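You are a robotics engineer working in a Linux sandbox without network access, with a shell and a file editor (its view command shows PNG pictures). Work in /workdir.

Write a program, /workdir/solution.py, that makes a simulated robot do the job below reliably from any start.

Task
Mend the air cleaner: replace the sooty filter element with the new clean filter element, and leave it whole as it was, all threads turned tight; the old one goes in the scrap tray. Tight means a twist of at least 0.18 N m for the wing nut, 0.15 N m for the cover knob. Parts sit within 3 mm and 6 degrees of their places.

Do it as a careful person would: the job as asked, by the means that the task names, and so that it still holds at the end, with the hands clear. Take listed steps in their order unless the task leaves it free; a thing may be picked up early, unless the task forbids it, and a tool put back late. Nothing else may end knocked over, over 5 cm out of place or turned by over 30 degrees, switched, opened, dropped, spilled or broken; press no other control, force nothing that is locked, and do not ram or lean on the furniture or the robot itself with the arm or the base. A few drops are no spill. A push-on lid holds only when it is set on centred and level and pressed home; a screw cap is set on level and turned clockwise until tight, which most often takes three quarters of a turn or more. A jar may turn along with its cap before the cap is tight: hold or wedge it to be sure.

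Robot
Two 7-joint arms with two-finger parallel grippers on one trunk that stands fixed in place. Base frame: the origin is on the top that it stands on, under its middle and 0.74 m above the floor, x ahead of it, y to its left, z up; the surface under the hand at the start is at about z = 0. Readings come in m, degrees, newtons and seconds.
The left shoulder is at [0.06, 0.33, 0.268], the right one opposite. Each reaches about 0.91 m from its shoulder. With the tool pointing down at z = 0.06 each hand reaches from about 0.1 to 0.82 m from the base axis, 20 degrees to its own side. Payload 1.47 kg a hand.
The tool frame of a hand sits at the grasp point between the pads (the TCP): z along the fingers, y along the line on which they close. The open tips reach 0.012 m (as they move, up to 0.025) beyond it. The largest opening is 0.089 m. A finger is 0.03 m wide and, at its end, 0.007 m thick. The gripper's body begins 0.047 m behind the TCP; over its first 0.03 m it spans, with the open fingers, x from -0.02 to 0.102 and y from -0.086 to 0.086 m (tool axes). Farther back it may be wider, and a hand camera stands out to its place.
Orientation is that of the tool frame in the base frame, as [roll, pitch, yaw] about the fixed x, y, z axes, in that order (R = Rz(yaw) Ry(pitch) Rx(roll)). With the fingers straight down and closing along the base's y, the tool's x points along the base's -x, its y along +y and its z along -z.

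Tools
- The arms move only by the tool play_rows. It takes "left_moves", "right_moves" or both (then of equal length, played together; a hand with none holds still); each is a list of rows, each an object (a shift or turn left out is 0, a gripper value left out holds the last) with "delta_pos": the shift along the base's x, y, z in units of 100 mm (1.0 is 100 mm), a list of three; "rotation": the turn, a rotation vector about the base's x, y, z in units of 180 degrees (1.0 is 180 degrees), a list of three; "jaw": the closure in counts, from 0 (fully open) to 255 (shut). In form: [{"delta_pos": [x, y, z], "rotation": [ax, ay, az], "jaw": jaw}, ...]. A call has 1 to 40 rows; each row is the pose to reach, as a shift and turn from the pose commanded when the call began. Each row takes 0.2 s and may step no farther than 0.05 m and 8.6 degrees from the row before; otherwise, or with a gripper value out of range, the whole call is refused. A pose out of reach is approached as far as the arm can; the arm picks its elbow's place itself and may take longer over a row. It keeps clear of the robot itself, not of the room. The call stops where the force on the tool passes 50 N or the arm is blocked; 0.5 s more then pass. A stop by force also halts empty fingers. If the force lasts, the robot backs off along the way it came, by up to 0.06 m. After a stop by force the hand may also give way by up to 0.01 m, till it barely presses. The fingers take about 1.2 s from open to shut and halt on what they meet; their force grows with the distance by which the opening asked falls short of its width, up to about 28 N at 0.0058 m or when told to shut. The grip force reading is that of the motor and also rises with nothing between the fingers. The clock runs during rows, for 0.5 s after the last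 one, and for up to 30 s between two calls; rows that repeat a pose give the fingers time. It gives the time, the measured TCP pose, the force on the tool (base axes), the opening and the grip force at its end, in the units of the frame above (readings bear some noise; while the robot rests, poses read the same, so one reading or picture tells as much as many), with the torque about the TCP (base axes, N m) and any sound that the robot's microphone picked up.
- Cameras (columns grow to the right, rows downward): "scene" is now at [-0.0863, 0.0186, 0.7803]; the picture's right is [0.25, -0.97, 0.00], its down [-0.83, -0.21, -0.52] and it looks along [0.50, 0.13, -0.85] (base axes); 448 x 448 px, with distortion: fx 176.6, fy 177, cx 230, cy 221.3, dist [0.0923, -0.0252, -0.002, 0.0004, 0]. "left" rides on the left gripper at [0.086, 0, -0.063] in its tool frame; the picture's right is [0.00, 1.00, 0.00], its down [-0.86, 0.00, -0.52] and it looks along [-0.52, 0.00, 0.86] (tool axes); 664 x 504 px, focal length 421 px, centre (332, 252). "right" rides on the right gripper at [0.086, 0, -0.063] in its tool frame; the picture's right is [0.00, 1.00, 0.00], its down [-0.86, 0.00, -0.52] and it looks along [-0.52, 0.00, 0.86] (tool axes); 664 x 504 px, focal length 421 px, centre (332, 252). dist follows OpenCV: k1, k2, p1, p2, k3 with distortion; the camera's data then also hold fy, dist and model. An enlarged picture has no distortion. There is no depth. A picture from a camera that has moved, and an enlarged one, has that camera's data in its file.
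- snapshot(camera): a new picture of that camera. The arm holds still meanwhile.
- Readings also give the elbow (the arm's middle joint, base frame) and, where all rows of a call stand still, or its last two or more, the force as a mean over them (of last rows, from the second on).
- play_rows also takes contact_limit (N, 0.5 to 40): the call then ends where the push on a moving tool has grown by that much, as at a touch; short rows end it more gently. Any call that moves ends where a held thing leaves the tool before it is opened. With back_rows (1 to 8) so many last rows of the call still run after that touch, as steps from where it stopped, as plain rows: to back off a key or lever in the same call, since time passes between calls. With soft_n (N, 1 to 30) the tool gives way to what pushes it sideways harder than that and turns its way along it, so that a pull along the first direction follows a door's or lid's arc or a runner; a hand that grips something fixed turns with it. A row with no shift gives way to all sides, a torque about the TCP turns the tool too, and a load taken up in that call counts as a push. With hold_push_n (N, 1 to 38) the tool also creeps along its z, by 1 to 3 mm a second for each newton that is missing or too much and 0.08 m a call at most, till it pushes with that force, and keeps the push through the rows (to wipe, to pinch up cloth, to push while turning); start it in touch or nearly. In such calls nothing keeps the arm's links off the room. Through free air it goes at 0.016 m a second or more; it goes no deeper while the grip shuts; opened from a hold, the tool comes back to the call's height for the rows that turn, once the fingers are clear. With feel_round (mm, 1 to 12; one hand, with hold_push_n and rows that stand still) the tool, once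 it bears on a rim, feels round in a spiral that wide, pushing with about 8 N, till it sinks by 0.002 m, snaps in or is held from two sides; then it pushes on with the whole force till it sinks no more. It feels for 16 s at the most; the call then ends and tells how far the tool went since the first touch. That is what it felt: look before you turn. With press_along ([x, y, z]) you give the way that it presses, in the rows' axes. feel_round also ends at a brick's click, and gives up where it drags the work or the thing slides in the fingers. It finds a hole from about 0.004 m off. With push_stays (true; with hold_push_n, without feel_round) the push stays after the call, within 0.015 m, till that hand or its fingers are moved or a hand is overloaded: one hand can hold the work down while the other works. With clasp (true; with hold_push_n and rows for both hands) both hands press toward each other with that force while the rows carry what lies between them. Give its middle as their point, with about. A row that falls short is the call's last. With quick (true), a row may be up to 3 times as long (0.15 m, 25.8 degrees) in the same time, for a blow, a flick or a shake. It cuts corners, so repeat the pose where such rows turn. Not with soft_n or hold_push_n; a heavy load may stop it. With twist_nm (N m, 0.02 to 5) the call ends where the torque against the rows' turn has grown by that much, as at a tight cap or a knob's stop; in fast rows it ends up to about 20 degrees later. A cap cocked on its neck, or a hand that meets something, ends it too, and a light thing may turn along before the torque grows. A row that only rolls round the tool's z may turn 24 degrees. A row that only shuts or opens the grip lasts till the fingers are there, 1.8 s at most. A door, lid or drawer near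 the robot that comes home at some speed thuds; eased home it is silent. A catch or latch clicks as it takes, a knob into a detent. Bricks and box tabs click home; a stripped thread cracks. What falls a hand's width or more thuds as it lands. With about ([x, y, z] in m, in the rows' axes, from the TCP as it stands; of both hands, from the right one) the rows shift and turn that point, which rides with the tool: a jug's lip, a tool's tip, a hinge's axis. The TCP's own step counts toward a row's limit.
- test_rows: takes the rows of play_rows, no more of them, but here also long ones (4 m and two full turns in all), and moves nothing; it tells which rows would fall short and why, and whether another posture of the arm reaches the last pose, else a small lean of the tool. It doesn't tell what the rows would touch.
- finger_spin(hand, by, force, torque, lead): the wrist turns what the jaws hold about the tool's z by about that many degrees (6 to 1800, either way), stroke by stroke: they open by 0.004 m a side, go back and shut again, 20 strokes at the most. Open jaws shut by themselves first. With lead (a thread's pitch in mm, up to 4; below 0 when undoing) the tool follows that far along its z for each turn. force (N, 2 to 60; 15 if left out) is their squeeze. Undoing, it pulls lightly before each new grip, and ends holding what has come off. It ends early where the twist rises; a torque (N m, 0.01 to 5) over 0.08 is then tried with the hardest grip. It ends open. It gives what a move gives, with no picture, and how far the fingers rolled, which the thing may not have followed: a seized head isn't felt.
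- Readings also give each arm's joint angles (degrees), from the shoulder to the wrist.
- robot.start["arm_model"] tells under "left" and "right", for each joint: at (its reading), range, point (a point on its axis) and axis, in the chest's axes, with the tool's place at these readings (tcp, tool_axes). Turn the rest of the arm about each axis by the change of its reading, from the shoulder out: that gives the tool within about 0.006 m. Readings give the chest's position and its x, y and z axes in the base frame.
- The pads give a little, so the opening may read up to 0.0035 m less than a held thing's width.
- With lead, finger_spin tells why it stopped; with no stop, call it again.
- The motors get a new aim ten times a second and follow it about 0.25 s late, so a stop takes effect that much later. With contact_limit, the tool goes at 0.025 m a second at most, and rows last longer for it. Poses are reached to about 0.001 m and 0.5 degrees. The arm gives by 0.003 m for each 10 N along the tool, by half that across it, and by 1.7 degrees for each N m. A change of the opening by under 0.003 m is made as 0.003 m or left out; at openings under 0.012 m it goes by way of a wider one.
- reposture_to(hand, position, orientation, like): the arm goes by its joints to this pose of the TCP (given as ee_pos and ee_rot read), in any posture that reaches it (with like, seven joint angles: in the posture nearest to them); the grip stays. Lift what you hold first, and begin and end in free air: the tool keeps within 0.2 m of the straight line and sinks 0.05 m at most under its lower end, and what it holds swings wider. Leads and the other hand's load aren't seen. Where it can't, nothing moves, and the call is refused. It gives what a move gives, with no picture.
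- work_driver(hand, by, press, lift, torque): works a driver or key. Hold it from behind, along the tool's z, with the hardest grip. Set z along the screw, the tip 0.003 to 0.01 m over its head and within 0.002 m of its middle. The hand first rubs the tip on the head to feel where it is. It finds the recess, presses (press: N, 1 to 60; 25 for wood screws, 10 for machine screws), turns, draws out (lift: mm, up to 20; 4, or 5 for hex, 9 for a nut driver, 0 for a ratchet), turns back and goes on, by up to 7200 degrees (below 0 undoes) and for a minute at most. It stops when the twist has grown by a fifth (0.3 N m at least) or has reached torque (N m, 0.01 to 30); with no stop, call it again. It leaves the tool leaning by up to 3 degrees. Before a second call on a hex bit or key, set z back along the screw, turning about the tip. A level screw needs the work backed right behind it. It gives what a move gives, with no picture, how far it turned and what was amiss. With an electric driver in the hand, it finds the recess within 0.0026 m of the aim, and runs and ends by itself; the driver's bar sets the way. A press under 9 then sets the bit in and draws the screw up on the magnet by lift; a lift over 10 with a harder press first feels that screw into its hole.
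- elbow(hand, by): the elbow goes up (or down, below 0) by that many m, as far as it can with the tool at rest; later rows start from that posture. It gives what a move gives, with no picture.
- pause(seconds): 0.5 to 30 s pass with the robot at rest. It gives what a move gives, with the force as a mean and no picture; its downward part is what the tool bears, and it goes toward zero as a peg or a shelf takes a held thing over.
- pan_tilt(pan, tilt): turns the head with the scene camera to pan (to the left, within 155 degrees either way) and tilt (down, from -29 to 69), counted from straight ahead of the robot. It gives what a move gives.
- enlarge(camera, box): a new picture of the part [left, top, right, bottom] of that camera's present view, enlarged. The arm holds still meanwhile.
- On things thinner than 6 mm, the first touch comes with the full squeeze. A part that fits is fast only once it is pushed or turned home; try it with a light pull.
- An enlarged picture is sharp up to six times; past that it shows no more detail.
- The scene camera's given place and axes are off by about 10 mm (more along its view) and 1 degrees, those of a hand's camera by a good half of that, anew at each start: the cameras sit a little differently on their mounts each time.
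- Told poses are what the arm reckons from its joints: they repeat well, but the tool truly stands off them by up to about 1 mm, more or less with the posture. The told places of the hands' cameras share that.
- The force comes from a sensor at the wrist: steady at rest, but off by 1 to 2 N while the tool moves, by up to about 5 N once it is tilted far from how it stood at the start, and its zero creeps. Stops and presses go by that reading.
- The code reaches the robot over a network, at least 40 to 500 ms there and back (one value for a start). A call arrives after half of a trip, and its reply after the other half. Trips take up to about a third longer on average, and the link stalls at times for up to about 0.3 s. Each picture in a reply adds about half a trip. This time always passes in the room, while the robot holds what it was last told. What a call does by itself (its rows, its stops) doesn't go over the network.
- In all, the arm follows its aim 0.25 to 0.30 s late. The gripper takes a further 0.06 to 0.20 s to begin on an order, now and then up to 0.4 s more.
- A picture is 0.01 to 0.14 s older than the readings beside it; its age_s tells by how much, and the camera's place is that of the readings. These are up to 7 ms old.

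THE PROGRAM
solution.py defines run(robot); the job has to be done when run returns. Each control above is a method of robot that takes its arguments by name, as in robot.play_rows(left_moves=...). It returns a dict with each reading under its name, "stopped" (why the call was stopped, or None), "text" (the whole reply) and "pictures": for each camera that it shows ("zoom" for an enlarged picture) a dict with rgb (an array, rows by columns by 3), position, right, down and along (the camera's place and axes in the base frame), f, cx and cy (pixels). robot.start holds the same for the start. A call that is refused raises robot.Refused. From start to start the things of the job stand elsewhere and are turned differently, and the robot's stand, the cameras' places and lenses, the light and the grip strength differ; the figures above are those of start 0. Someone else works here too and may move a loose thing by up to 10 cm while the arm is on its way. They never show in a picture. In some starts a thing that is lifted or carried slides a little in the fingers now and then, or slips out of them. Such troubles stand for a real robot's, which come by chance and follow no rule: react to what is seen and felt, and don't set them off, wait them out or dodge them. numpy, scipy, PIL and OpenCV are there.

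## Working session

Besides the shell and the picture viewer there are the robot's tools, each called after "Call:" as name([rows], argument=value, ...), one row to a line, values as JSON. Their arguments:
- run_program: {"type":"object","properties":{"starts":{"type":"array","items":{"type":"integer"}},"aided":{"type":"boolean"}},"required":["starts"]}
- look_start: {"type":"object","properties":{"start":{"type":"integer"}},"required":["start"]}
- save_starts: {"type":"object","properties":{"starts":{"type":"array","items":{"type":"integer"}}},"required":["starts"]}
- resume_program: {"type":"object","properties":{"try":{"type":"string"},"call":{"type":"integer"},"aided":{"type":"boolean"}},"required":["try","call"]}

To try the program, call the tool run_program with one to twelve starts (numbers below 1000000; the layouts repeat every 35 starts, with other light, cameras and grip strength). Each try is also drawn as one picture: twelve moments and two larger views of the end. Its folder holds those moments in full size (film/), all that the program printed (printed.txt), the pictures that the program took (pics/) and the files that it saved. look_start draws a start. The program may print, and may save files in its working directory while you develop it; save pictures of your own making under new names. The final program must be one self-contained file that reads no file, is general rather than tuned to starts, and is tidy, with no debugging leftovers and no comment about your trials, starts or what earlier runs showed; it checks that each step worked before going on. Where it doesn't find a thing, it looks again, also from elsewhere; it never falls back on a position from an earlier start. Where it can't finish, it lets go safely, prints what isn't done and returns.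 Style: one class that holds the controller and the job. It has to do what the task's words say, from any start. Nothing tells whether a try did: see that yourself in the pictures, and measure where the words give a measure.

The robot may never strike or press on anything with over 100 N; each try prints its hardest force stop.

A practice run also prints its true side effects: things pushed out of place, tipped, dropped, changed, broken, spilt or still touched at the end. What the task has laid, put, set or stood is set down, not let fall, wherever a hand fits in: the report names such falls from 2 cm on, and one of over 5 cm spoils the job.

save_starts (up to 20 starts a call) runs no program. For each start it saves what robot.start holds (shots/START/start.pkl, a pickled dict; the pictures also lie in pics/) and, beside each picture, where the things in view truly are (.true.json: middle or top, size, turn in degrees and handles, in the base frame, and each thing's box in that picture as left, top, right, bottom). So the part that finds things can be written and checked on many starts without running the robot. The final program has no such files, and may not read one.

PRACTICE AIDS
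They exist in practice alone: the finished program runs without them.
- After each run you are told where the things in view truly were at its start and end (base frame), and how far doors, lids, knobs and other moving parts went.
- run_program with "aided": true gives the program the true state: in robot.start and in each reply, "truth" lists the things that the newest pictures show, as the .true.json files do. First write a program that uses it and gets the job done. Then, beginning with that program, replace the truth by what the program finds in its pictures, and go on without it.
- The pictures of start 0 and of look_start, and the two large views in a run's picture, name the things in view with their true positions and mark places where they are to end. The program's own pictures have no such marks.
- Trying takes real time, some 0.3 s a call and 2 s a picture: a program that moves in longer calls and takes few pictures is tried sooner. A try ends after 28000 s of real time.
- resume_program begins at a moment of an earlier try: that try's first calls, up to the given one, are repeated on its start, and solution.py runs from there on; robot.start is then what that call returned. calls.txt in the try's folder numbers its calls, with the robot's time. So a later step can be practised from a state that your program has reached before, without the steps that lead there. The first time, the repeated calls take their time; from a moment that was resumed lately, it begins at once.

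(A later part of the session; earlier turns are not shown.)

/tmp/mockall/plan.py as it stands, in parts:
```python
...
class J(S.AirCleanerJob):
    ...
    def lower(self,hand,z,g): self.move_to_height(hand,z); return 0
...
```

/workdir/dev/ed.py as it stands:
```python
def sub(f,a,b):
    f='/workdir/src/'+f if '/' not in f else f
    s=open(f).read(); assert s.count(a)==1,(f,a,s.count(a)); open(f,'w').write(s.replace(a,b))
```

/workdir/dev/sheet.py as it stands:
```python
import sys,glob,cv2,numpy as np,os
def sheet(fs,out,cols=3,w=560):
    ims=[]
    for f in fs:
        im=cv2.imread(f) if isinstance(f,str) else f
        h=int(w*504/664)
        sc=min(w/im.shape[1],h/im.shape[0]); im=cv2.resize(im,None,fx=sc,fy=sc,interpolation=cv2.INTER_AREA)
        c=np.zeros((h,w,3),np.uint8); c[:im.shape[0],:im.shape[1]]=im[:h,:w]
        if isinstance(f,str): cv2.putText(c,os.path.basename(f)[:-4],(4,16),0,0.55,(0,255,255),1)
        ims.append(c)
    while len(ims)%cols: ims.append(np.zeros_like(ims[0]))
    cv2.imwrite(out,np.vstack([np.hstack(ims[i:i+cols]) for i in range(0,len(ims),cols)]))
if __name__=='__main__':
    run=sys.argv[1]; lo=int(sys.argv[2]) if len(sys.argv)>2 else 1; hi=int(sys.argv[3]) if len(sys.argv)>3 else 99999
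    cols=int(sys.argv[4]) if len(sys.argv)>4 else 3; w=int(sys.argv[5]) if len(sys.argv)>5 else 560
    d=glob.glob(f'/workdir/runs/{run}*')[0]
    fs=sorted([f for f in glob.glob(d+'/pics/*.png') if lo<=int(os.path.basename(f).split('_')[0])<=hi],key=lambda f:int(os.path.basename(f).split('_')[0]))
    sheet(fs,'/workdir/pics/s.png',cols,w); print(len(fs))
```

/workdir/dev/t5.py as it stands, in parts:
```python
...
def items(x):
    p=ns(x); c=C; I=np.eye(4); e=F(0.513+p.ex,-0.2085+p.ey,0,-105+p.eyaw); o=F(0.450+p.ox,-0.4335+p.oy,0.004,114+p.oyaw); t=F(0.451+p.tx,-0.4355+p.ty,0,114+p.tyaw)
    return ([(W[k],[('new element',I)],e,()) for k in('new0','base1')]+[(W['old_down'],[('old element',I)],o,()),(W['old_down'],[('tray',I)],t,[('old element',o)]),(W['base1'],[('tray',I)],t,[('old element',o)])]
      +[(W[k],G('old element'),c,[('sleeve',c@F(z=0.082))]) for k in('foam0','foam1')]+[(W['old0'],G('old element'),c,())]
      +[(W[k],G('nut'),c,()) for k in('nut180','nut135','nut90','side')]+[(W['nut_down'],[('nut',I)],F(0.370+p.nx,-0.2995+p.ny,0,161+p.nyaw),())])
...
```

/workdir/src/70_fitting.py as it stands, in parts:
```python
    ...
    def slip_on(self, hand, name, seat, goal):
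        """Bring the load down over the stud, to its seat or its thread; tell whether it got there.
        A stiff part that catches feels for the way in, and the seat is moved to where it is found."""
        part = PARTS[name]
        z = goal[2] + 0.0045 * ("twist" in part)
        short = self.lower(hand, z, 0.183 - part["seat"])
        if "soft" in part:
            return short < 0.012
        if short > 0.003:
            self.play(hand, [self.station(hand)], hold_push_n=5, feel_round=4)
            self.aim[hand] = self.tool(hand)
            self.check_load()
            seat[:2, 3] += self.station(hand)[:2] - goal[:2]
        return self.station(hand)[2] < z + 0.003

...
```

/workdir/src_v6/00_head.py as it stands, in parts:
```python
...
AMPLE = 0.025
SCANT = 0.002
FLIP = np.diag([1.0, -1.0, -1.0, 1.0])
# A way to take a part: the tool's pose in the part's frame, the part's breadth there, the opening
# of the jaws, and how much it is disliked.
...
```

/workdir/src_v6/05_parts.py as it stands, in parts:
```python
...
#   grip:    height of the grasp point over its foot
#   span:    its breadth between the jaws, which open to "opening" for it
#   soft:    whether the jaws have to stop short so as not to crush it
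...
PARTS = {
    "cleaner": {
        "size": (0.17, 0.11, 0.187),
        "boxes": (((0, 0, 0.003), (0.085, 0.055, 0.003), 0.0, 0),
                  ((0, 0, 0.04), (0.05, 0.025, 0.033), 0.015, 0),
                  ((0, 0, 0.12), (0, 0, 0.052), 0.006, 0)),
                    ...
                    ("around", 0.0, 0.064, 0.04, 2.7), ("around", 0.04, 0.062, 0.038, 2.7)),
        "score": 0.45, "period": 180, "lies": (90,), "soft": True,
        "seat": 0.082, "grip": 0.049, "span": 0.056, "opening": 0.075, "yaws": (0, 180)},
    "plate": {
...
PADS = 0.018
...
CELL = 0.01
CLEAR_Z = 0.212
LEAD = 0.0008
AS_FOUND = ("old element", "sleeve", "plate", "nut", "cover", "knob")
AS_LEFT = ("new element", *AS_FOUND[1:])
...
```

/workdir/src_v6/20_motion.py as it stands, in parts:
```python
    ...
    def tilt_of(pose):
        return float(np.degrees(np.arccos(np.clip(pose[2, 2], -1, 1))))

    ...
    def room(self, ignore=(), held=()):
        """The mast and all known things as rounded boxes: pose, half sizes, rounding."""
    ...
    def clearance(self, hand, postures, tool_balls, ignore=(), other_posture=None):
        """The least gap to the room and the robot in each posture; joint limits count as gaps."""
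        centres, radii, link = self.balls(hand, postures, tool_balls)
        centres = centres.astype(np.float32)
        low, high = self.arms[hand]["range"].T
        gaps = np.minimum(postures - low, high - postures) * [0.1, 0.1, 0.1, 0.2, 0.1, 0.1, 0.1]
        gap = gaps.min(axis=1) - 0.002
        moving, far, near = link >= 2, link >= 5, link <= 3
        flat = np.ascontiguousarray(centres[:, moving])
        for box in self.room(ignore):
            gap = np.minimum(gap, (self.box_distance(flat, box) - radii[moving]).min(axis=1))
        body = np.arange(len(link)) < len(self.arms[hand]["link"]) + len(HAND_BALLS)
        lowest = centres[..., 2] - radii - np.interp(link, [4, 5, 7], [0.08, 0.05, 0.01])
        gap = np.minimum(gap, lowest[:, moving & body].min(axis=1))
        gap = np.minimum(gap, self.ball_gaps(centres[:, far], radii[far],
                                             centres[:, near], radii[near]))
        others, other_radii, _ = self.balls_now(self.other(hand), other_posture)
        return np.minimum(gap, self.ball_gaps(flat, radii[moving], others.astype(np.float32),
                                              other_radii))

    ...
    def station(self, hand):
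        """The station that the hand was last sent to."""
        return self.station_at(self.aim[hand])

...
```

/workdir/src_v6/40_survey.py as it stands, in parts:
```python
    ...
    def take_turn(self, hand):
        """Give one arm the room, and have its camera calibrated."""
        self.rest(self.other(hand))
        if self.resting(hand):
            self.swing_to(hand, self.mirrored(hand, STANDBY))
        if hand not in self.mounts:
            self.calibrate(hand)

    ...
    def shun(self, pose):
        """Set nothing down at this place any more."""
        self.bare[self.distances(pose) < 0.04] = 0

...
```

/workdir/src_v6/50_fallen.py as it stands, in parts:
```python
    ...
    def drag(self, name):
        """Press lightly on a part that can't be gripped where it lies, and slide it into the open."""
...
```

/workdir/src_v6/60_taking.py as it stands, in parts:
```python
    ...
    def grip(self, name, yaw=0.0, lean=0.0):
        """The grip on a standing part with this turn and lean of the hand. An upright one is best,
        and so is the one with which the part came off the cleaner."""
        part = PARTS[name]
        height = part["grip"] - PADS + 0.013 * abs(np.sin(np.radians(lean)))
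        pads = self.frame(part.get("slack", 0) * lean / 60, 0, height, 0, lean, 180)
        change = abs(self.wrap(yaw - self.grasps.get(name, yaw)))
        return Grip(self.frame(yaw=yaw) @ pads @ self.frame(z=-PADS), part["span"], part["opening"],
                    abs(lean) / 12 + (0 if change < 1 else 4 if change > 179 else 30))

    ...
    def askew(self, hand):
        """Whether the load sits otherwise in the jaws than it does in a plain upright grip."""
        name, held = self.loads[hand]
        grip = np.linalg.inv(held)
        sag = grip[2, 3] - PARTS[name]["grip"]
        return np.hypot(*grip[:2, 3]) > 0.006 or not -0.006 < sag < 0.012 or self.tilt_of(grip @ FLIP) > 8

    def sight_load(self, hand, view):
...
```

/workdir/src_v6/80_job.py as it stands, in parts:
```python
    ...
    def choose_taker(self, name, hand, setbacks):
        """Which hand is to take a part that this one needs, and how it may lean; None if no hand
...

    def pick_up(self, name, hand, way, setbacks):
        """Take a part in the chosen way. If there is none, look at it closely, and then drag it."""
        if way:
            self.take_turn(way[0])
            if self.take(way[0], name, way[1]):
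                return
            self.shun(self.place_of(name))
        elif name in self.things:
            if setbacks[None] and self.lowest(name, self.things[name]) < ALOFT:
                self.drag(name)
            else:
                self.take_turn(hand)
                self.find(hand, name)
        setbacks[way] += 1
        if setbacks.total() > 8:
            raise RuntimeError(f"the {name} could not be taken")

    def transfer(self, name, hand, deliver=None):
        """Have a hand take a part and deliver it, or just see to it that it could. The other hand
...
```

```bash
cd /workdir; sed -n 800,856p runs/038_start165/out.txt | cut -c1-240; cat dev/t30.py; cat dev/logs2.py
```

```text
[647 1791 2976]    look 68 right [ 0.1801 -0.0788  0.1081 75.2     0.1    -0.    ]
[647 1791 2976] measure knob shift [-0.1  0.1  0.1  0.1  0.   0. ] merit 0.85 err [-1.  -0.9  0.1  0.3]  0.4s
[647 1791 2976] LINE UP right knob (array([ 0.18 , -0.08 ,  0.028, 75.278,  0.   ,  0.   ]), 'span 0.0305 price 0.0 after 0')
[648 1793 2978]    play r 1  [ 0.1801 -0.0803  0.1071 75.2   ] w 0.046 0.0 F [-0.6 -0.3  1.4] Tz 0.0 q [ 99 -33 -38 163 -28  48  10] 
[649 1794 2980]    play r 1  [ 0.1799 -0.0804  0.0727 75.2   ] w 0.046 0.0 F [-0.9  0.   1.4] Tz 0.0 q [100 -26 -42 165 -28  38   9] 
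[650 1797 2983]    play r 9 {'contact_limit': 6} [ 0.1804 -0.08    0.0279 75.2   ] w 0.046 0.1 F [-0.9 -0.2  1.5] Tz 0.01 q [105 -12 -47 167 -23  23   5] 
[651 1799 2985]    play r 1  [ 0.1804 -0.08    0.0281 75.2   ] w 0.0308 27.3 F [-0.9 -0.3  1.8] Tz 0.0 q [105 -12 -47 167 -23  23   5] 
[652 1801 2988]    play r 8  [ 0.1804 -0.0808  0.1069 75.2   ] w 0.0308 27.7 F [-0.8 -0.2  1.2] Tz 0.0 q [100 -34 -39 163 -28  48  10] 
[652 1801 2988] TAKE right knob True
[653 1801 2990]    test every row is in reach
[654 1805 2994]    play r 4  [ 0.1806 -0.0806  0.2389 75.2   ] w 0.0308 27.6 F [-0.8 -0.2  1.2] Tz 0.0 q [100 -46 -29 148 -21  75  10] 
[655 1808 2999]    play r 14  [  0.0503  -0.1707   0.2385 179.9   ] w 0.0308 27.9 F [-0.7 -0.1  1.2] Tz 0.0 q [132 -78 -22 161 -22  96 -55] 
[655 1808 2999] approach right 24 -> 10 10.9s
[657 1810 3003]    look 69 right [  0.0505  -0.1709   0.2386 179.8     -0.1     -0.2   ]
[657 1810 3003] measure knob shift [-1.1  0.2 -1.2  0.1  0.4  0. ] merit 0.70 err [ 0.7 -0.1 -1.1 -0.1]  0.5s
[657 1810 3004] measure cleaner shift [ 0.1  0.1  0.2 -0.   0.   0. ] merit 0.90 err [-1.3 -0.3 -0.  -0. ]  0.1s
[658 1812 3006]    play r 1  [   0.0484   -0.1705    0.2393 -179.7   ] w 0.0308 28.8 F [-0.8 -0.2  1.2] Tz 0.0 q [132 -78 -22 160 -21  96 -55] 
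[659 1813 3008]    play r 1  [   0.0481   -0.1701    0.2162 -179.7   ] w 0.0308 28.1 F [-0.9 -0.4  1.4] Tz 0.01 q [131 -79 -24 164 -23  94 -56] 
[660 1815 3010]    play r 3 {'contact_limit': 4} [   0.0481   -0.1703    0.2065 -179.8   ] w 0.0308 28.2 F [-0.7 -0.2  1.2] Tz 0.0 q [130 -80 -25 166 -24  93 -56] 
[661 1817 3013]    play r 6 {'contact_limit': 3} [   0.0484   -0.1699    0.2018 -179.7   ] w 0.0308 27.9 F [-0.7 -0.4  2.1] Tz 0.01 q [130 -80 -25 167 -24  92 -56] stopped in row 5 (right hand): the force on the tool changed by as much as w
[662 1823 3023]    play r 25  [ 0.0505 -0.1705  0.2014 -0.4   ] w 0.0308 28.3 F [-3.8  1.6  0.8] Tz -0.02 q [ 75 -75  14 168  13  87  78] 
[663 1824 3025]    play r 1  [ 0.0506 -0.1707  0.204  -0.2   ] w 0.0308 27.7 F [-0.7 -0.1  1.2] Tz 0.0 q [ 75 -75  14 168  13  87  78] 
[664 1826 3027]    play r 3 {'contact_limit': 4} [ 0.051  -0.1709  0.2097 -0.1   ] w 0.0308 28.2 F [-0.8 -0.3  0.9] Tz 0.0 q [ 74 -75  14 167  13  88  78] 
[665 1832 3036]    play r 25  [  0.0483  -0.1709   0.2032 179.8   ] w 0.0308 28.0 F [-0.7 -0.3  1.1] Tz 0.0 q [130 -81 -25 167 -24  93 -55] 
[666 1838 3042]    play r 25  [ 0.0508 -0.1702  0.2013 -0.3   ] w 0.0308 27.8 F [-0.9 -0.3  1.2] Tz 0.0 q [ 75 -75  14 168  13  86  78] 
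[667 1839 3044]    play r 1  [ 0.0512 -0.1708  0.204  -0.2   ] w 0.0308 28.1 F [-0.5 -0.1  1.2] Tz 0.0 q [ 75 -75  13 168  13  87  78] 
[668 1840 3046]    play r 3 {'contact_limit': 4} [ 0.0512 -0.1709  0.2091 -0.2   ] w 0.0308 28.3 F [-0.8 -0.3  1.3] Tz -0.01 q [ 75 -75  13 167  12  88  78] 
[669 1846 3052]    play r 25  [  0.049   -0.1705   0.2028 179.7   ] w 0.0308 28.3 F [-0.6 -0.3  1.3] Tz 0.01 q [130 -81 -25 167 -25  93 -55] 
[670 1848 3054]    play r 4  [  0.0489  -0.1707   0.2394 179.7   ] w 0.0308 27.9 F [-0.7 -0.2  1.1] Tz 0.0 q [132 -78 -22 160 -21  96 -55] 
[670 1848 3054] FIT knob False
[671 1848 3055]    test every row is in reach
[672 1850 3057]    play r 1  [  0.0488  -0.1704   0.2411 179.7   ] w 0.0308 27.7 F [-0.8 -0.1  1.1] Tz 0.0 q [132 -78 -22 160 -21  96 -55] 
[673 1851 3059]    play r 2  [  0.0488  -0.1704   0.2411 179.6   ] w 0.0308 27.9 F [-0.8 -0.1  1.2] Tz -0.01 q [132 -78 -22 160 -21  96 -55] 
[673 1851 3059] approach right 24 -> 10 4.9s
[675 1853 3063]    look 70 right [  0.0488  -0.1704   0.2411 179.6     -0.3     -0.1   ]
[675 1853 3063] measure knob shift [ 0.4 -0.  -0.   0.5  2.3  0. ] merit 0.77 err [ 1.4 -0.6  0.5  0.2] tilt 2 0.5s
[675 1853 3063] measure cleaner shift [0.  0.  0.1 0.  0.  0. ] merit 0.88 err [-1.3 -0.3 -0.  -0. ]  0.1s
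[676 1856 3066]    play r 1  [   0.0483   -0.17      0.2408 -179.8   ] w 0.0304 28.3 F [-0.7 -0.4  1. ] Tz 0.0 q [132 -79 -24 160 -21  96 -56] 
[677 1857 3067]    play r 1  [   0.0484   -0.1698    0.2159 -179.8   ] w 0.0304 28.0 F [-0.8 -0.3  1. ] Tz 0.0 q [130 -81 -25 164 -23  94 -56] 
[678 1858 3069]    play r 3 {'contact_limit': 4} [   0.0483   -0.1701    0.2059 -179.8   ] w 0.0304 27.4 F [-0.8 -0.3  1.2] Tz 0.01 q [130 -82 -27 166 -24  93 -56] 
[679 1860 3071]    play r 6 {'contact_limit': 3} [   0.0485   -0.1698    0.2019 -179.8   ] w 0.0304 28.1 F [-0.8 -0.4  1.8] Tz 0.01 q [130 -82 -27 167 -25  92 -56] stopped in row 4 (right hand): the force on the tool changed by as much as w
[680 1866 3078]    play r 25  [ 0.0501 -0.1707  0.2014 -0.4   ] w 0.0304 27.9 F [-3.8  1.6  0.9] Tz 0.0 q [ 74 -76  17 168  14  87  78] 
[681 1867 3079]    play r 1  [ 0.0507 -0.1711  0.2037 -0.2   ] w 0.0304 28.1 F [-0.8 -0.3  1.2] Tz 0.0 q [ 74 -76  17 168  14  87  78] 
[682 1869 3081]    play r 3 {'contact_limit': 4} [ 0.0507 -0.1705  0.2096 -0.2   ] w 0.0304 28.4 F [-0.8 -0.2  1.1] Tz 0.0 q [ 74 -75  17 166  13  88  78] 
[683 1875 3087]    play r 25  [  0.0492  -0.1706   0.203  179.7   ] w 0.0304 28.1 F [-0.9  0.1  0.9] Tz 0.02 q [129 -82 -27 167 -24  92 -57] 
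[684 1881 3094]    play r 25  [ 0.0504 -0.1706  0.2013 -0.4   ] w 0.0304 27.7 F [-3.5  1.3  0.8] Tz 0.0 q [ 75 -76  17 168  14  87  78] 
[685 1882 3095]    play r 1  [ 0.0512 -0.1711  0.2044 -0.2   ] w 0.0304 28.2 F [-0.9 -0.1  1.2] Tz -0.01 q [ 74 -76  17 168  13  87  78] 
[686 1884 3097]    play r 3 {'contact_limit': 4} [ 0.0509 -0.1709  0.2091 -0.1   ] w 0.0304 27.7 F [-0.5 -0.3  1.7] Tz 0.0 q [ 74 -76  16 167  13  88  78] 
[687 1890 3105]    play r 25  [  0.0494  -0.1706   0.2033 179.6   ] w 0.0304 28.0 F [-1.1  0.   1.2] Tz 0.01 q [130 -82 -27 167 -25  93 -56] 
[688 1891 3107]    play r 4  [  0.0491  -0.1707   0.2409 179.5   ] w 0.0304 28.2 F [-0.7  0.   1.3] Tz -0.01 q [132 -80 -24 160 -21  96 -55] 
[688 1891 3107] FIT knob False
[689 1891 3132]    test every row is in reach
[690 1907 3135]    play r 4  [  0.1789  -0.0797   0.2414 164.3   ] w 0.0304 28.0 F [-0.8 -0.1  1.2] Tz -0.01 q [129 -65 -46 145 -39  89 -60] 
[691 1908 3136]    play r 1  [  0.1792  -0.0797   0.239  164.3   ] w 0.0304 27.7 F [-0.8  0.   1.2] Tz 0.0 q [129 -65 -47 146 -39  89 -60] 
[691 1908 3136] approach right 48 -> 10 16.4s
[693 1910 3139]    look 71 right [  0.1791  -0.0797   0.2391 164.3     -2.7      0.    ]
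[693 1910 3140] measure knob shift [ 0.3 -0.   0.1  0.6  1.8  0. ] merit 0.78 err [ 0.1 -0.1 -0.4 -0.5] tilt 1 0.5s
"""t30.py RUN name looks... : pose search on logged views"""
import sys,pickle,time; sys.path[:0]=['/workdir','/workdir/dev']
import solution as S,numpy as np,cv2
from logs2 import load2
from sheet import sheet
np.set_printoptions(precision=4,suppress=True,linewidth=200)
TRUE={'cleaner':'filter cover','leaflet':'air cleaner leaflet','tray':'scrap tray','new element':'clean filter element','old element':'sooty filter element','sleeve':'foam sleeve','plate':'filter plate','nut':'wing nut','cover':'filter cover','knob':'cover knob'}
class R: pass
def job(run,L,n):
    s=int(run.split('start')[1]); r=R()
    import glob,os
    f=f'/workdir/shots/{s}/start.pkl'
    r.start=pickle.load(open(f,'rb'))
    j=S.AirCleanerJob(r); j.__dict__.update(L[n]['mem']); j.things=dict(j.things); j.stack=dict(j.stack); return j
def views(j,L,ns):
    V=[]
    for n in ns:
        e=L[n]; j.state.update(e['state']); j.loads=dict(e['mem']['loads']); V.append(j.view_of(e['hand'],e['pic']))
    return V
def draw(j,v,name,pose,zoom=True):
    im=np.ascontiguousarray(np.clip(v['rgb'],0,255).astype('u1')[...,::-1])
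    pts,_=j.shown_edges(v,np.full(v['rays'].shape[:2],9.),[(name,np.eye(4))],pose,[])
    px=j.project(v,j.apply(pose,pts)); c=j.project(v,j.apply(pose,j.shape(name)[2])); m=c.mean(0); h=max(np.ptp(c,axis=0).max()*0.75,40); k=250/h
    A=np.array([[k,0,250-k*m[0]],[0,k,250-k*m[1]]]); im=cv2.warpAffine(im,A,(500,500),flags=cv2.INTER_CUBIC)
    for p in px: cv2.circle(im,tuple(np.round(k*(p-m)+250).astype(int).tolist()),1,(255,0,255),-1)
    return im
if __name__=='__main__':
    run=sys.argv[1].replace('_','_start'); name=sys.argv[2]; ns=list(map(int,sys.argv[3:])); L=load2(run); j=job(run,L,ns[-1])
    j.things.pop(name,None); j.stack.pop(name,None); V=views(j,L,ns)
    t=[t for n in ns for t in (L[n]['truth'] or []) if t['name']==TRUE[name]]; print(t[-1:] )
    x,y=t[-1]['centre'][:2]
    place,sc=j.search(name,V,(x-.2,y-.2,x+.2,y+.2)); print('search',j.numbers_of(place),sc)
    m=j.measure
    def ml(*a):
        t=time.time(); p,q=m(*a); print('  ',j.numbers_of(a[2]).round(3),'tilt %.0f'%j.tilt_of(a[2]),'->',j.apply(p,(0,0,S.PARTS[name]['size'][2]/2)),'tilt %.0f low %.4f merit %.2f %.1fs'%(j.tilt_of(p),j.lowest(name,p),q,time.time()-t)); return p,q
    j.measure=ml
    t=time.time(); pose,merit=j.make_out(name,V,place); print(j.numbers_of(pose),merit,time.time()-t)
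    t=time.time(); G=j.pinches(name,pose) if j.fallen(pose) else []; print(len(G),'%.1fs'%(time.time()-t))
    for g in G[:24:3]: print(j.station_at(pose@g.pose).round(3),'span %.4f price %.1f after %.0f'%(g.span,g.price,j.tilt_of(j.rightest(name,g.pose,g.span))))
    sheet([draw(j,v,name,pose) for v in V],'/workdir/pics/s.png',len(V),500)
import pickle,numpy as np,cv2,glob
def load2(run):
    L=[]; f=open(glob.glob(f'/workdir/runs/{run}/log.pkl')[0],'rb')
    while True:
        try: e=pickle.load(f)
        except EOFError: return L
        e['pic']['rgb']=cv2.imdecode(np.frombuffer(e['pic']['rgb'],'u1'),1); L.append(e)
```

```bash
cd /workdir; cat dev/fits.py; python3 dev/fits.py 038 "knob|nut"; python3 dev/fits.py 035 "knob|nut"; python3 dev/fits.py 037 "knob|nut"; grep -h feel_round runs/03[5-8]*/out.txt | cut -c1-420
```

```text
import sys,re,pickle,glob,numpy as np
np.set_printoptions(precision=1,suppress=True,linewidth=200)
for d in sorted(glob.glob('/workdir/runs/%s_start*'%sys.argv[1])):
    L=[]
    with open(d+'/log.pkl','rb') as f:
        while True:
            try: e=pickle.load(f); e.pop('pic'); L.append(e)
            except EOFError: break
    cov={}; c0=None; last=None
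    for e in L:
        for t in e['truth'] or []:
            if t['name']=='filter cover' and 'centre' in t:
                last=np.array(t['centre'][:2]); c0=last if c0 is None else c0
        cov[e['n']]=last
    c0=np.round(c0/0.005)*0.005
    lines=open(d+'/out.txt').read().split('\n')
    for i,l in enumerate(lines):
        m=re.search(r'FIT (\w+ ?\w*) (True|False)',l)
        if not m or not re.search(sys.argv[2],m[1]): continue
        j=max(k for k in range(i) if ' approach ' in lines[k]); seg=lines[j:i]
        def err(x): return np.array(re.search(r'err \[([^]]*)\]',x)[1].split(),float)
        cut=next((k for k,x in enumerate(seg) if ' play ' in x),len(seg))
        pm=[x for x in seg[:cut] if 'measure '+m[1] in x and 'err' in x]; cm=[x for x in seg[:cut] if 'measure cleaner' in x]
        if not pm or not cm: print(d[-3:],m[1],m[2],'--'); continue
        n=int(cm[0][1:].split()[0]); pm=max(pm,key=lambda x:re.search(r'merit (\S+)',x)[1]); pe=err(pm); ce=err(cm[0])[:2]+(cov[n]-c0)*1000
        pl=[x for x in seg[cut:] if ' play ' in x][:4]
        P=[np.array(re.search(r'\[([-\d. ]+)\] w',x)[1].split(),float) for x in pl]
        st=[k for k,x in enumerate(pl) if 'contact_limit' in x][-1]
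        print(d[-3:],pl[0].split('play ')[1][0],m[1],m[2].ljust(5),'part',pe[:2],'cl',ce,'miss',ce-pe[:2],'drift',(P[st][:2]-P[0][:2])*1000,'z %.4f yaw %.0f'%(P[st][2],P[st][3]),re.search(r'F (\[[^]]*\])',pl[st])[1],re.search(r'merit (\S+)',pm)[1],re.search(r'q \[([^]]*)\]',pl[st])[1].split()[3],pm.split(']')[-1].strip()[:7])
148 l nut True  part [ 2.  -0.8] cl [-0.2  0. ] miss [-2.2  0.8] drift [ 0.4 -0.3] z 0.1776 yaw -0 [1.6 0.7 0.8] 0.71 172 1.2s
148 l knob True  part [ 0.1 -1. ] cl [-0.6  0.3] miss [-0.7  1.3] drift [-0.1 -1.1] z 0.1993 yaw -30 [0.  0.6 1.3] 0.67 169 0.7s
149 l nut True  part [-0.6  0.1] cl [-0.1  0.7] miss [0.5 0.6] drift [-0.3  0.5] z 0.1716 yaw -75 [-0.5  0.   1. ] 0.70 169 3.0s
149 l knob True  part [-1.1  0.4] cl [-0.2  1. ] miss [0.9 0.6] drift [ 0.  -1.3] z 0.1992 yaw 30 [-0.4  0.1  0.6] 0.78 164 0.6s
158 r nut True  part [-0.7  0. ] cl [-0.3  0.2] miss [0.4 0.2] drift [0.1 0. ] z 0.1724 yaw -165 [-0.8 -0.5 -0.7] 0.71 173 tilt 1 
158 r knob True  part [0.3 1.1] cl [-0.5  0.5] miss [-0.8 -0.6] drift [0.2 0.1] z 0.1995 yaw -120 [ 0.2 -0.6 -0.6] 0.76 168 0.6s
161 r nut True  part [-0.7  0.4] cl [-0.2  0.5] miss [0.5 0.1] drift [ 0.5 -0.2] z 0.1741 yaw 165 [0.6 0.2 0.1] 0.74 172 tilt 1 
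161 r knob True  part [1.5 0.6] cl [0.2 0.3] miss [-1.3 -0.3] drift [ 1.3 -0.3] z 0.1985 yaw 180 [0.5 0.1 0.2] 0.74 168 0.8s
163 r nut True  part [-1. -0.] cl [-0.3  0.4] miss [0.7 0.4] drift [ 0.4 -0.5] z 0.1714 yaw -180 [ 0.2 -0.1  0.6] 0.67 173 10.7s
163 r knob True  part [ 0.9 -0.3] cl [-0.5  0.1] miss [-1.4  0.4] drift [ 0.  -0.1] z 0.2016 yaw -150 [0.  0.  0.7] 0.73 168 0.5s
165 r nut True  part [-1.2 -0.5] cl [-0.2 -0.3] miss [1.  0.2] drift [-0.4 -0.3] z 0.1731 yaw 135 [-0.9  0.1  1.4] 0.74 172 3.6s
165 r knob False part [ 0.7 -0.1] cl [-0.3 -0.3] miss [-1.  -0.2] drift [0.  0.6] z 0.2018 yaw -180 [-0.7 -0.4  2.1] 0.70 167 0.5s
165 r knob False part [ 1.4 -0.6] cl [-0.3 -0.3] miss [-1.7  0.3] drift [0.2 0.2] z 0.2019 yaw -180 [-0.8 -0.4  1.8] 0.77 167 tilt 2 
165 r knob True  part [ 0.9 -0.3] cl [-0.4 -0.3] miss [-1.3  0. ] drift [ 0.  -0.2] z 0.2017 yaw 165 [-1.  -0.3  1.9] 0.74 166 0.5s
170 l nut True  part [0.2 0.5] cl [0.1 0.9] miss [-0.1  0.4] drift [0.6 0.8] z 0.1714 yaw -75 [0.4 1.  0.1] 0.68 168 5.6s
170 l knob True  part [-0.7  1. ] cl [0.1 0.9] miss [ 0.8 -0.1] drift [-0.2  0.3] z 0.1980 yaw -75 [ 0.6  1.  -0.8] 0.77 165 3.3s
172 r nut True  part [0.1 0.2] cl [0.1 0.1] miss [-0.  -0.1] drift [ 0.  -0.1] z 0.1753 yaw -135 [-0.4 -0.2  0. ] 0.71 172 8.8s
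172 r knob True  part [1.1 1. ] cl [0.1 0.1] miss [-1.  -0.9] drift [0.9 0.6] z 0.2003 yaw -151 [ 2.   2.5 -0.7] 0.73 168 0.7s
106 l nut True  part [ 1.1 -2.2] cl [-0.3 -2.3] miss [-1.4 -0.1] drift [0.3 0.1] z 0.1714 yaw -0 [ 0.  -0.6  0.6] 0.59 169 1.5s
106 l knob True  part [-1.6 -2.6] cl [-1.  -2.2] miss [0.6 0.4] drift [-0.6 -0.4] z 0.1992 yaw -31 [-0.4 -0.6  0. ] 0.73 166 1.6s
110 l nut True  part [ 1.3 -0.8] cl [ 1.1 -0.1] miss [-0.2  0.7] drift [-0.3 -0.8] z 0.1719 yaw -74 [ 0.  -0.2  0.6] 0.71 167 2.9s
110 l knob True  part [0.8 0.2] cl [1.  0.4] miss [0.2 0.2] drift [-0.5  0.2] z 0.1999 yaw -60 [-0.4  0.2  0.6] 0.78 162 1.0s
115 r nut False part [-0.9  0.2] cl [0.6 0.1] miss [ 1.5 -0.1] drift [-0.8  0. ] z 0.2006 yaw 180 [-2.5 -0.5 -0.8] 0.65 163 tilt 1 
115 r nut True  part [-1.   0.1] cl [0.7 0. ] miss [ 1.7 -0.1] drift [-0.3 -0.2] z 0.1737 yaw 179 [-0.7 -0.9  0. ] 0.63 167 tilt 1 
115 r knob True  part [ 0.6 -0.5] cl [ 0.2 -0.2] miss [-0.4  0.3] drift [-0.2 -0.9] z 0.1989 yaw 75 [-0.7 -1.4  0.2] 0.76 163 0.7s
118 l nut True  part [1.5 0.4] cl [ 1.5 -0.3] miss [-0.  -0.7] drift [0.7 1.2] z 0.1714 yaw 45 [ 0.3 -0.1  0.3] 0.68 165 tilt 1 
118 l knob True  part [ 1.3 -0.2] cl [ 1.5 -0.3] miss [ 0.2 -0.1] drift [ 0.  -0.2] z 0.1992 yaw 45 [0.1 0.2 0.4] 0.74 164 0.6s
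119 r nut True  part [-0.2  0. ] cl [ 0.5 -0.2] miss [ 0.7 -0.2] drift [-0.2  0.2] z 0.1711 yaw 165 [-1.3  0.9  1.1] 0.70 134 tilt 1 
119 r knob True  part [ 0.9 -0.6] cl [ 0.4 -0.5] miss [-0.5  0.1] drift [-0.4  0. ] z 0.1991 yaw 119 [-1.2  1.2  1.1] 0.73 131 0.5s
120 r nut True  part [-1.3 -0.6] cl [-0.6  0. ] miss [0.7 0.6] drift [-0.6  0.3] z 0.1719 yaw -136 [ 0.1 -0.4  0.6] 0.65 172 tilt 1 
120 r knob True  part [-0.9  0.6] cl [-0.5  0.4] miss [ 0.4 -0.2] drift [-1.4  0. ] z 0.1994 yaw 180 [-0.2 -0.6  1.1] 0.74 167 tilt 1 
123 r nut True  part [-1.  -0.1] cl [ 0.  -0.8] miss [ 1.  -0.7] drift [-0.5  0.1] z 0.1707 yaw 151 [-1.   0.1  0.1] 0.72 172 tilt 1 
123 r knob True  part [ 0.4 -0.9] cl [ 0.6 -1.1] miss [ 0.2 -0.2] drift [-0.4  0.9] z 0.1991 yaw -179 [-1.6 -0.3  0.3] 0.67 168 0.6s
126 r nut True  part [0.9 2.1] cl [1.6 2. ] miss [ 0.7 -0.1] drift [-0.3  0.3] z 0.1721 yaw 134 [0.  0.4 0.4] 0.60 171 tilt 1 
126 r knob True  part [0.8 1.7] cl [0.3 1.9] miss [-0.5  0.2] drift [-0.4 -0.4] z 0.2001 yaw 164 [-0.1  0.5  0.6] 0.70 167 tilt 1 
128 r nut True  part [-1.1 -0.5] cl [-0.4 -0.3] miss [0.7 0.2] drift [-0.4 -0.1] z 0.1713 yaw -165 [-1.3  0.9 -0.1] 0.67 172 4.2s
128 r knob True  part [-0.4  0.1] cl [-0.5  0.1] miss [-0.1  0. ] drift [ 0.4 -0.1] z 0.1991 yaw -150 [-0.7  0.4  0.2] 0.76 168 1.3s
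130 r nut True  part [-0.4  1.7] cl [0.2 1.1] miss [ 0.6 -0.6] drift [-0.6  0.3] z 0.1724 yaw 135 [-0.9  0.4  0.7] 0.69 172 0.8s
130 r knob True  part [-0.3  0.5] cl [-0.4  0.8] miss [-0.1  0.3] drift [-0.2  0.3] z 0.1996 yaw 180 [-0.6  0.8  1. ] 0.71 167 0.5s
139 l nut True  part [ 1.5 -0.3] cl [0.4 1.2] miss [-1.1  1.5] drift [ 0.8 -0.5] z 0.1744 yaw -45 [ 0.8 -0.1  0.8] 0.61 121 14.7s
139 l knob True  part [-0.4  0.4] cl [-0.3  0.6] miss [0.1 0.2] drift [-0.7 -0.2] z 0.1987 yaw 30 [ 0.3 -0.3  1.1] 0.74 118 0.7s
139 l nut True  part [-1.4  2.1] cl [-199.5 -289.6] miss [-198.1 -291.7] drift [-2.1  2.2] z 0.1793 yaw -45 [ 0.1  0.4 -0.1] 0.63 122 1.2s
139 l knob True  part [-0.9 -0.3] cl [-199.5 -289.5] miss [-198.6 -289.2] drift [ 1.9 -0.8] z 0.2060 yaw 30 [-0.1  0.2  0.5] 0.77 117 tilt 1 
[482 1090 1295]    play l 1 {'hold_push_n': 5, 'feel_round': 4} [   0.1512   -0.1303    0.1573 -135.8   ] w 0.024 26.3 F [-0.5  0.7  1.8] Tz -0.03 q [ 12  12  68 124 -12  52 -48] the left tool went since the first touch: [0.0, -0.0013, -0.0004] | stopped in row 1 (left hand): it sank and bears again, or is held from two sides; the commanded pose is now the measured one
[571 1290 1650]    play l 1 {'hold_push_n': 5, 'feel_round': 4} [ 0.1506 -0.129   0.1708 44.5   ] w 0.0532 25.4 F [0.1 0.4 1. ] Tz -0.03 q [-22 -42  88 120  45  69  90] the left tool went since the first touch: [-0.0008, -0.0019, -0.0099] | stopped in row 1 (left hand): it sank and bears again, or is held from two sides; the commanded pose is now the measured one
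[437 1236 2332]    play l 1 {'hold_push_n': 5, 'feel_round': 4} [  0.1007   0.1792   0.1564 -90.5   ] w 0.0241 25.7 F [0.8 1.1 1.1] Tz -0.03 q [117 -90 -36 174 -37  95  22] the left tool went since the first touch: [0.0003, -0.0013, -0.0002] | stopped in row 1 (left hand): it sank and bears again, or is held from two sides; the commanded pose is now the measured one
[467 1320 2462]    play l 1 {'hold_push_n': 5, 'feel_round': 4} [ 0.0995  0.1806  0.1723 -0.4   ] w 0.0155 25.7 F [0.5 1.  1.1] Tz -0.02 q [ 48 -82  24 173  23  88  50] the left tool went since the first touch: [0.0008, -0.0008, -0.0018] | stopped in row 1 (left hand): it sank and bears again, or is held from two sides; the commanded pose is now the measured one
[574 1538 2608]    play r 1 {'hold_push_n': 5, 'feel_round': 4} [  0.05    -0.1698   0.1719 165.3   ] w 0.016 27.5 F [ 0.3 -0.1  0.2] Tz -0.01 q [124 -78 -25 172 -25  87 -45] the right tool went since the first touch: [-0.0017, -0.0005, -0.0022] | stopped in row 1 (right hand): it sank and bears again, or is held from two sides; the commanded pose is now the measured one
```

```bash
cd /workdir; cp -r src src_v7; cat > /tmp/e1.py <<'E'
import sys; sys.path.insert(0,'/workdir/dev')
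from ed import sub
sub('20_motion.py','''        """The least gap to the room and the robot in each posture; joint limits count as gaps."""
''','''        """The least gap to the room and the robot in each posture; joint limits count as gaps."""
        if len(postures) > BATCH:
            return np.concatenate([self.clearance(hand, half, tool_balls, ignore, other_posture)
                                   for half in np.array_split(postures, 2)])
''')
sub('00_head.py','SCANT = 0.002\n','SCANT = 0.002\nBATCH = 2000\n')
sub('05_parts.py','''#   span:    its breadth''','''#   deeper:  how much lower that is when it is taken off the table
#   span:    its breadth''')
sub('05_parts.py','''"lies": (90,), "soft": True,
''','''"lies": (90,), "soft": True, "deeper": 0.013,
''')
sub('05_parts.py','''CLEAR_Z = 0.212
''','''CLEAR_Z = 0.212
OVER_STUD = 0.135
''')
sub('60_taking.py','''        height = part["grip"] - PADS + 0.013 * abs(np.sin(np.radians(lean)))
''','''        height = part["grip"] - PADS + 0.013 * abs(np.sin(np.radians(lean)))
        height -= part.get("deeper", 0) * (name not in self.stack)
''')
sub('60_taking.py','''        sag = grip[2, 3] - PARTS[name]["grip"]
        return np.hypot(*grip[:2, 3]) > 0.006 or not -0.006 < sag < 0.012 or self.tilt_of(grip @ FLIP) > 8
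''','''        sag, least = grip[2, 3] - PARTS[name]["grip"], -0.006 - PARTS[name].get("deeper", 0)
        return np.hypot(*grip[:2, 3]) > 0.006 or not least < sag < 0.012 or self.tilt_of(grip @ FLIP) > 8
''')
sub('70_fitting.py','''        A stiff part that catches feels for the way in, and the seat is moved to where it is found."""
        part = PARTS[name]
        z = goal[2] + 0.0045 * ("twist" in part)
        short = self.lower(hand, z, 0.183 - part["seat"])
        if "soft" in part:
            return short < 0.012
        if short > 0.003:
''','''        The sleeve slides the last bit by itself, as the palm has to stay over the stud. A stiff
        part that catches feels for the way in, and the seat is moved to where that is found."""
        part = PARTS[name]
        z, guarded = goal[2] + 0.0045 * ("twist" in part), 0.183 - part["seat"]
        if "soft" in part:
            self.lower(hand, max(z, OVER_STUD), guarded)
            return self.station(hand)[2] < z + 0.019
        if self.lower(hand, z, guarded) > (0.002 if "twist" in part else 0.003):
''')
sub('80_job.py','''    def pick_up(self, name, hand, way, setbacks):
        """Take a part in the chosen way. If there is none, look at it closely, and then drag it."""
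''','''    def make_room(self, name, hand):
        """Get a part that no hand can take into the open: move a loose neighbour, or else drag it."""
        gaps = {other: np.linalg.norm(pose[:2, 3] - self.things[name][:2, 3]) - PARTS[other]["size"][0] / 2
                for other, pose in self.things.items() if other in AS_LEFT and other != name}
        for other in sorted(gaps, key=gaps.get):
            if gaps[other] < 0.06 + PARTS[name]["size"][0] / 2 and self.choose_taker(other, hand, Counter()):
                self.shun(self.things[other])
                self.transfer(other, hand, self.set_aside)
                return
        self.drag(name)

    def pick_up(self, name, hand, way, setbacks):
        """Take a part in the chosen way. If there is none, look at it closely, and then make room."""
''')
sub('80_job.py','''                self.drag(name)
            else:
                self.take_turn(hand)''','''                self.make_room(name, hand)
            else:
                self.take_turn(hand)''')
E
python3 /tmp/e1.py; dev/build.sh; python3 dev/views.py 038_152 39 40 41; grep -n "look 3[89]\|look 4[0-4]\|MADE OUT\|FIND\|search" runs/038_start152/out.txt | tail -30 | cut -c1-200; ls shots | tr '\n' ' '
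```

```text
24:[28 49 86] search leaflet 10 [-0.172 -0.232  0.    92.   ] 0.39  4.7s
25:[28 49 91] search tray 10 [  0.0455  -0.5091   0.     108.    ] 0.77 err [-14.5   9.9   0.   -3. ] (old) 5.5s
26:[28 49 96] search new element 10 [ 0.2    -0.3227  0.     78.    ] 0.89 err [ 3.   1.3  0.  -1. ]  5.0s
43:[48 107 314] search cleaner 14 [ 0.1027 -0.1123  0.     90.    ] 0.79 err [ 2.7  7.7 -0.  -0. ]  11.8s
44:[48 107 336] search leaflet 14 [-0.164 -0.216  0.    88.   ] 0.55  21.4s
45:[48 107 350] search tray 14 [  0.06    -0.5164   0.     108.    ] 0.89 err [ 0.   2.6  0.  -3. ] (old) 14.0s
46:[48 107 361] search new element 14 [ 0.2    -0.3227  0.     78.    ] 0.86 err [ 3.   1.3  0.  -1. ]  11.2s
413:[349 1010 1781]    look 38 right [   0.2398   -0.5293    0.1363 -135.4       0.3      -0.3   ]
427:[360 1038 1828]    look 39 right [ 0.1013 -0.1204  0.268  89.9    -0.4    -0.    ]
435:[367 1059 1862] FIND new element
439:[371 1065 1871]    look 40 right [ 0.1004 -0.0901  0.2499 89.9     0.1     0.2   ]
442:[374 1074 1883]    look 41 right [   0.0739   -0.135     0.2498 -150.1       0.       -0.3   ]
456:[374 1074 1921] MADE OUT new element [ 0.0872 -0.114   0.0964] yaw 86 tilt 0 merit 0.33 TRUE [0.111, -0.12, 0.171] yaw -89.0 tilt 45
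460:[378 1110 1954]    look 42 right [   0.0769   -0.1364    0.3403 -150.1      -0.3       0.1   ]
461:[378 1110 1955] search new element 1 [ 0.2026 -0.1036  0.     84.    ] 0.43 err [  91.6   16.4 -135.    -7. ] tilt 45 0.6s
465:[382 1119 1967]    look 43 right [   0.1764   -0.1196    0.1599 -149.5       0.3       0.1   ]
468:[385 1126 1975]    look 44 right [ 0.2031 -0.0734  0.1602 89.9    -0.1     0.    ]
482:[385 1126 1994] MADE OUT new element [ 0.1281 -0.1349  0.0795] yaw 16 tilt 13 merit 0.29 TRUE [0.111, -0.12, 0.171] yaw -89.0 tilt 45
487:[389 1153 2017] search new element 2 [ 0.3935  0.1691  0.     48.    ] 0.22 err [ 282.5  289.1 -135.   -43. ] tilt 45 1.2s
488:[389 1153 2018] search new element 2 [ 0.3935  0.1691  0.     48.    ] 0.22 err [ 282.5  289.1 -135.   -43. ] tilt 45 1.1s
509:[396 1173 2080] MADE OUT new element [0.3935 0.1691 0.024 ] yaw 48 tilt 0 merit 0.00 TRUE [0.111, -0.12, 0.171] yaw -89.0 tilt 45
525:[415 1246 2177] search new element 6 [-0.2045  0.5045  0.     12.    ] 0.22 err [-315.5  624.5 -135.   -79. ] tilt 45 2.7s
526:[415 1246 2180] search new element 6 [-0.2045  0.5045  0.     12.    ] 0.22 err [-315.5  624.5 -135.   -79. ] tilt 45 3.1s
586:[453 1404 2414] MADE OUT new element [-0.2045  0.5045  0.024 ] yaw 12 tilt 0 merit 0.00 TRUE [0.111, -0.12, 0.171] yaw -89.0 tilt 45
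603:[473 1468 2480] search new element 10 [-0.2955  0.5409  0.     78.    ] 0.22 err [-406.5  660.9 -135.   -13. ] tilt 45 3.1s
604:[473 1468 2483] search new element 10 [-0.2955  0.5409  0.     78.    ] 0.22 err [-406.5  660.9 -135.   -13. ] tilt 45 2.5s
630:[484 1506 2574] MADE OUT new element [-0.2955  0.5409  0.024 ] yaw 78 tilt 0 merit 0.00 TRUE [0.111, -0.12, 0.171] yaw -89.0 tilt 45
645:[502 1573 2638] search new element 14 [-0.2409  0.5364  0.     78.    ] 0.21 err [-351.9  656.4 -135.   -13. ] tilt 45 2.8s
646:[502 1573 2641] search new element 14 [-0.2409  0.5364  0.     78.    ] 0.21 err [-351.9  656.4 -135.   -13. ] tilt 45 3.0s
672:[513 1611 2704] MADE OUT new element [-0.3153  0.5428  0.0459] yaw -126 tilt 108 merit 0.29 TRUE [0.111, -0.12, 0.171] yaw -89.0 tilt 45
0 1 10 11 12 13 139 14 15 16 17 18 19 2 20 21 22 23 24 25 26 27 28 29 3 30 31 32 33 34 39 4 5 57 6 69 7 8 9 
```

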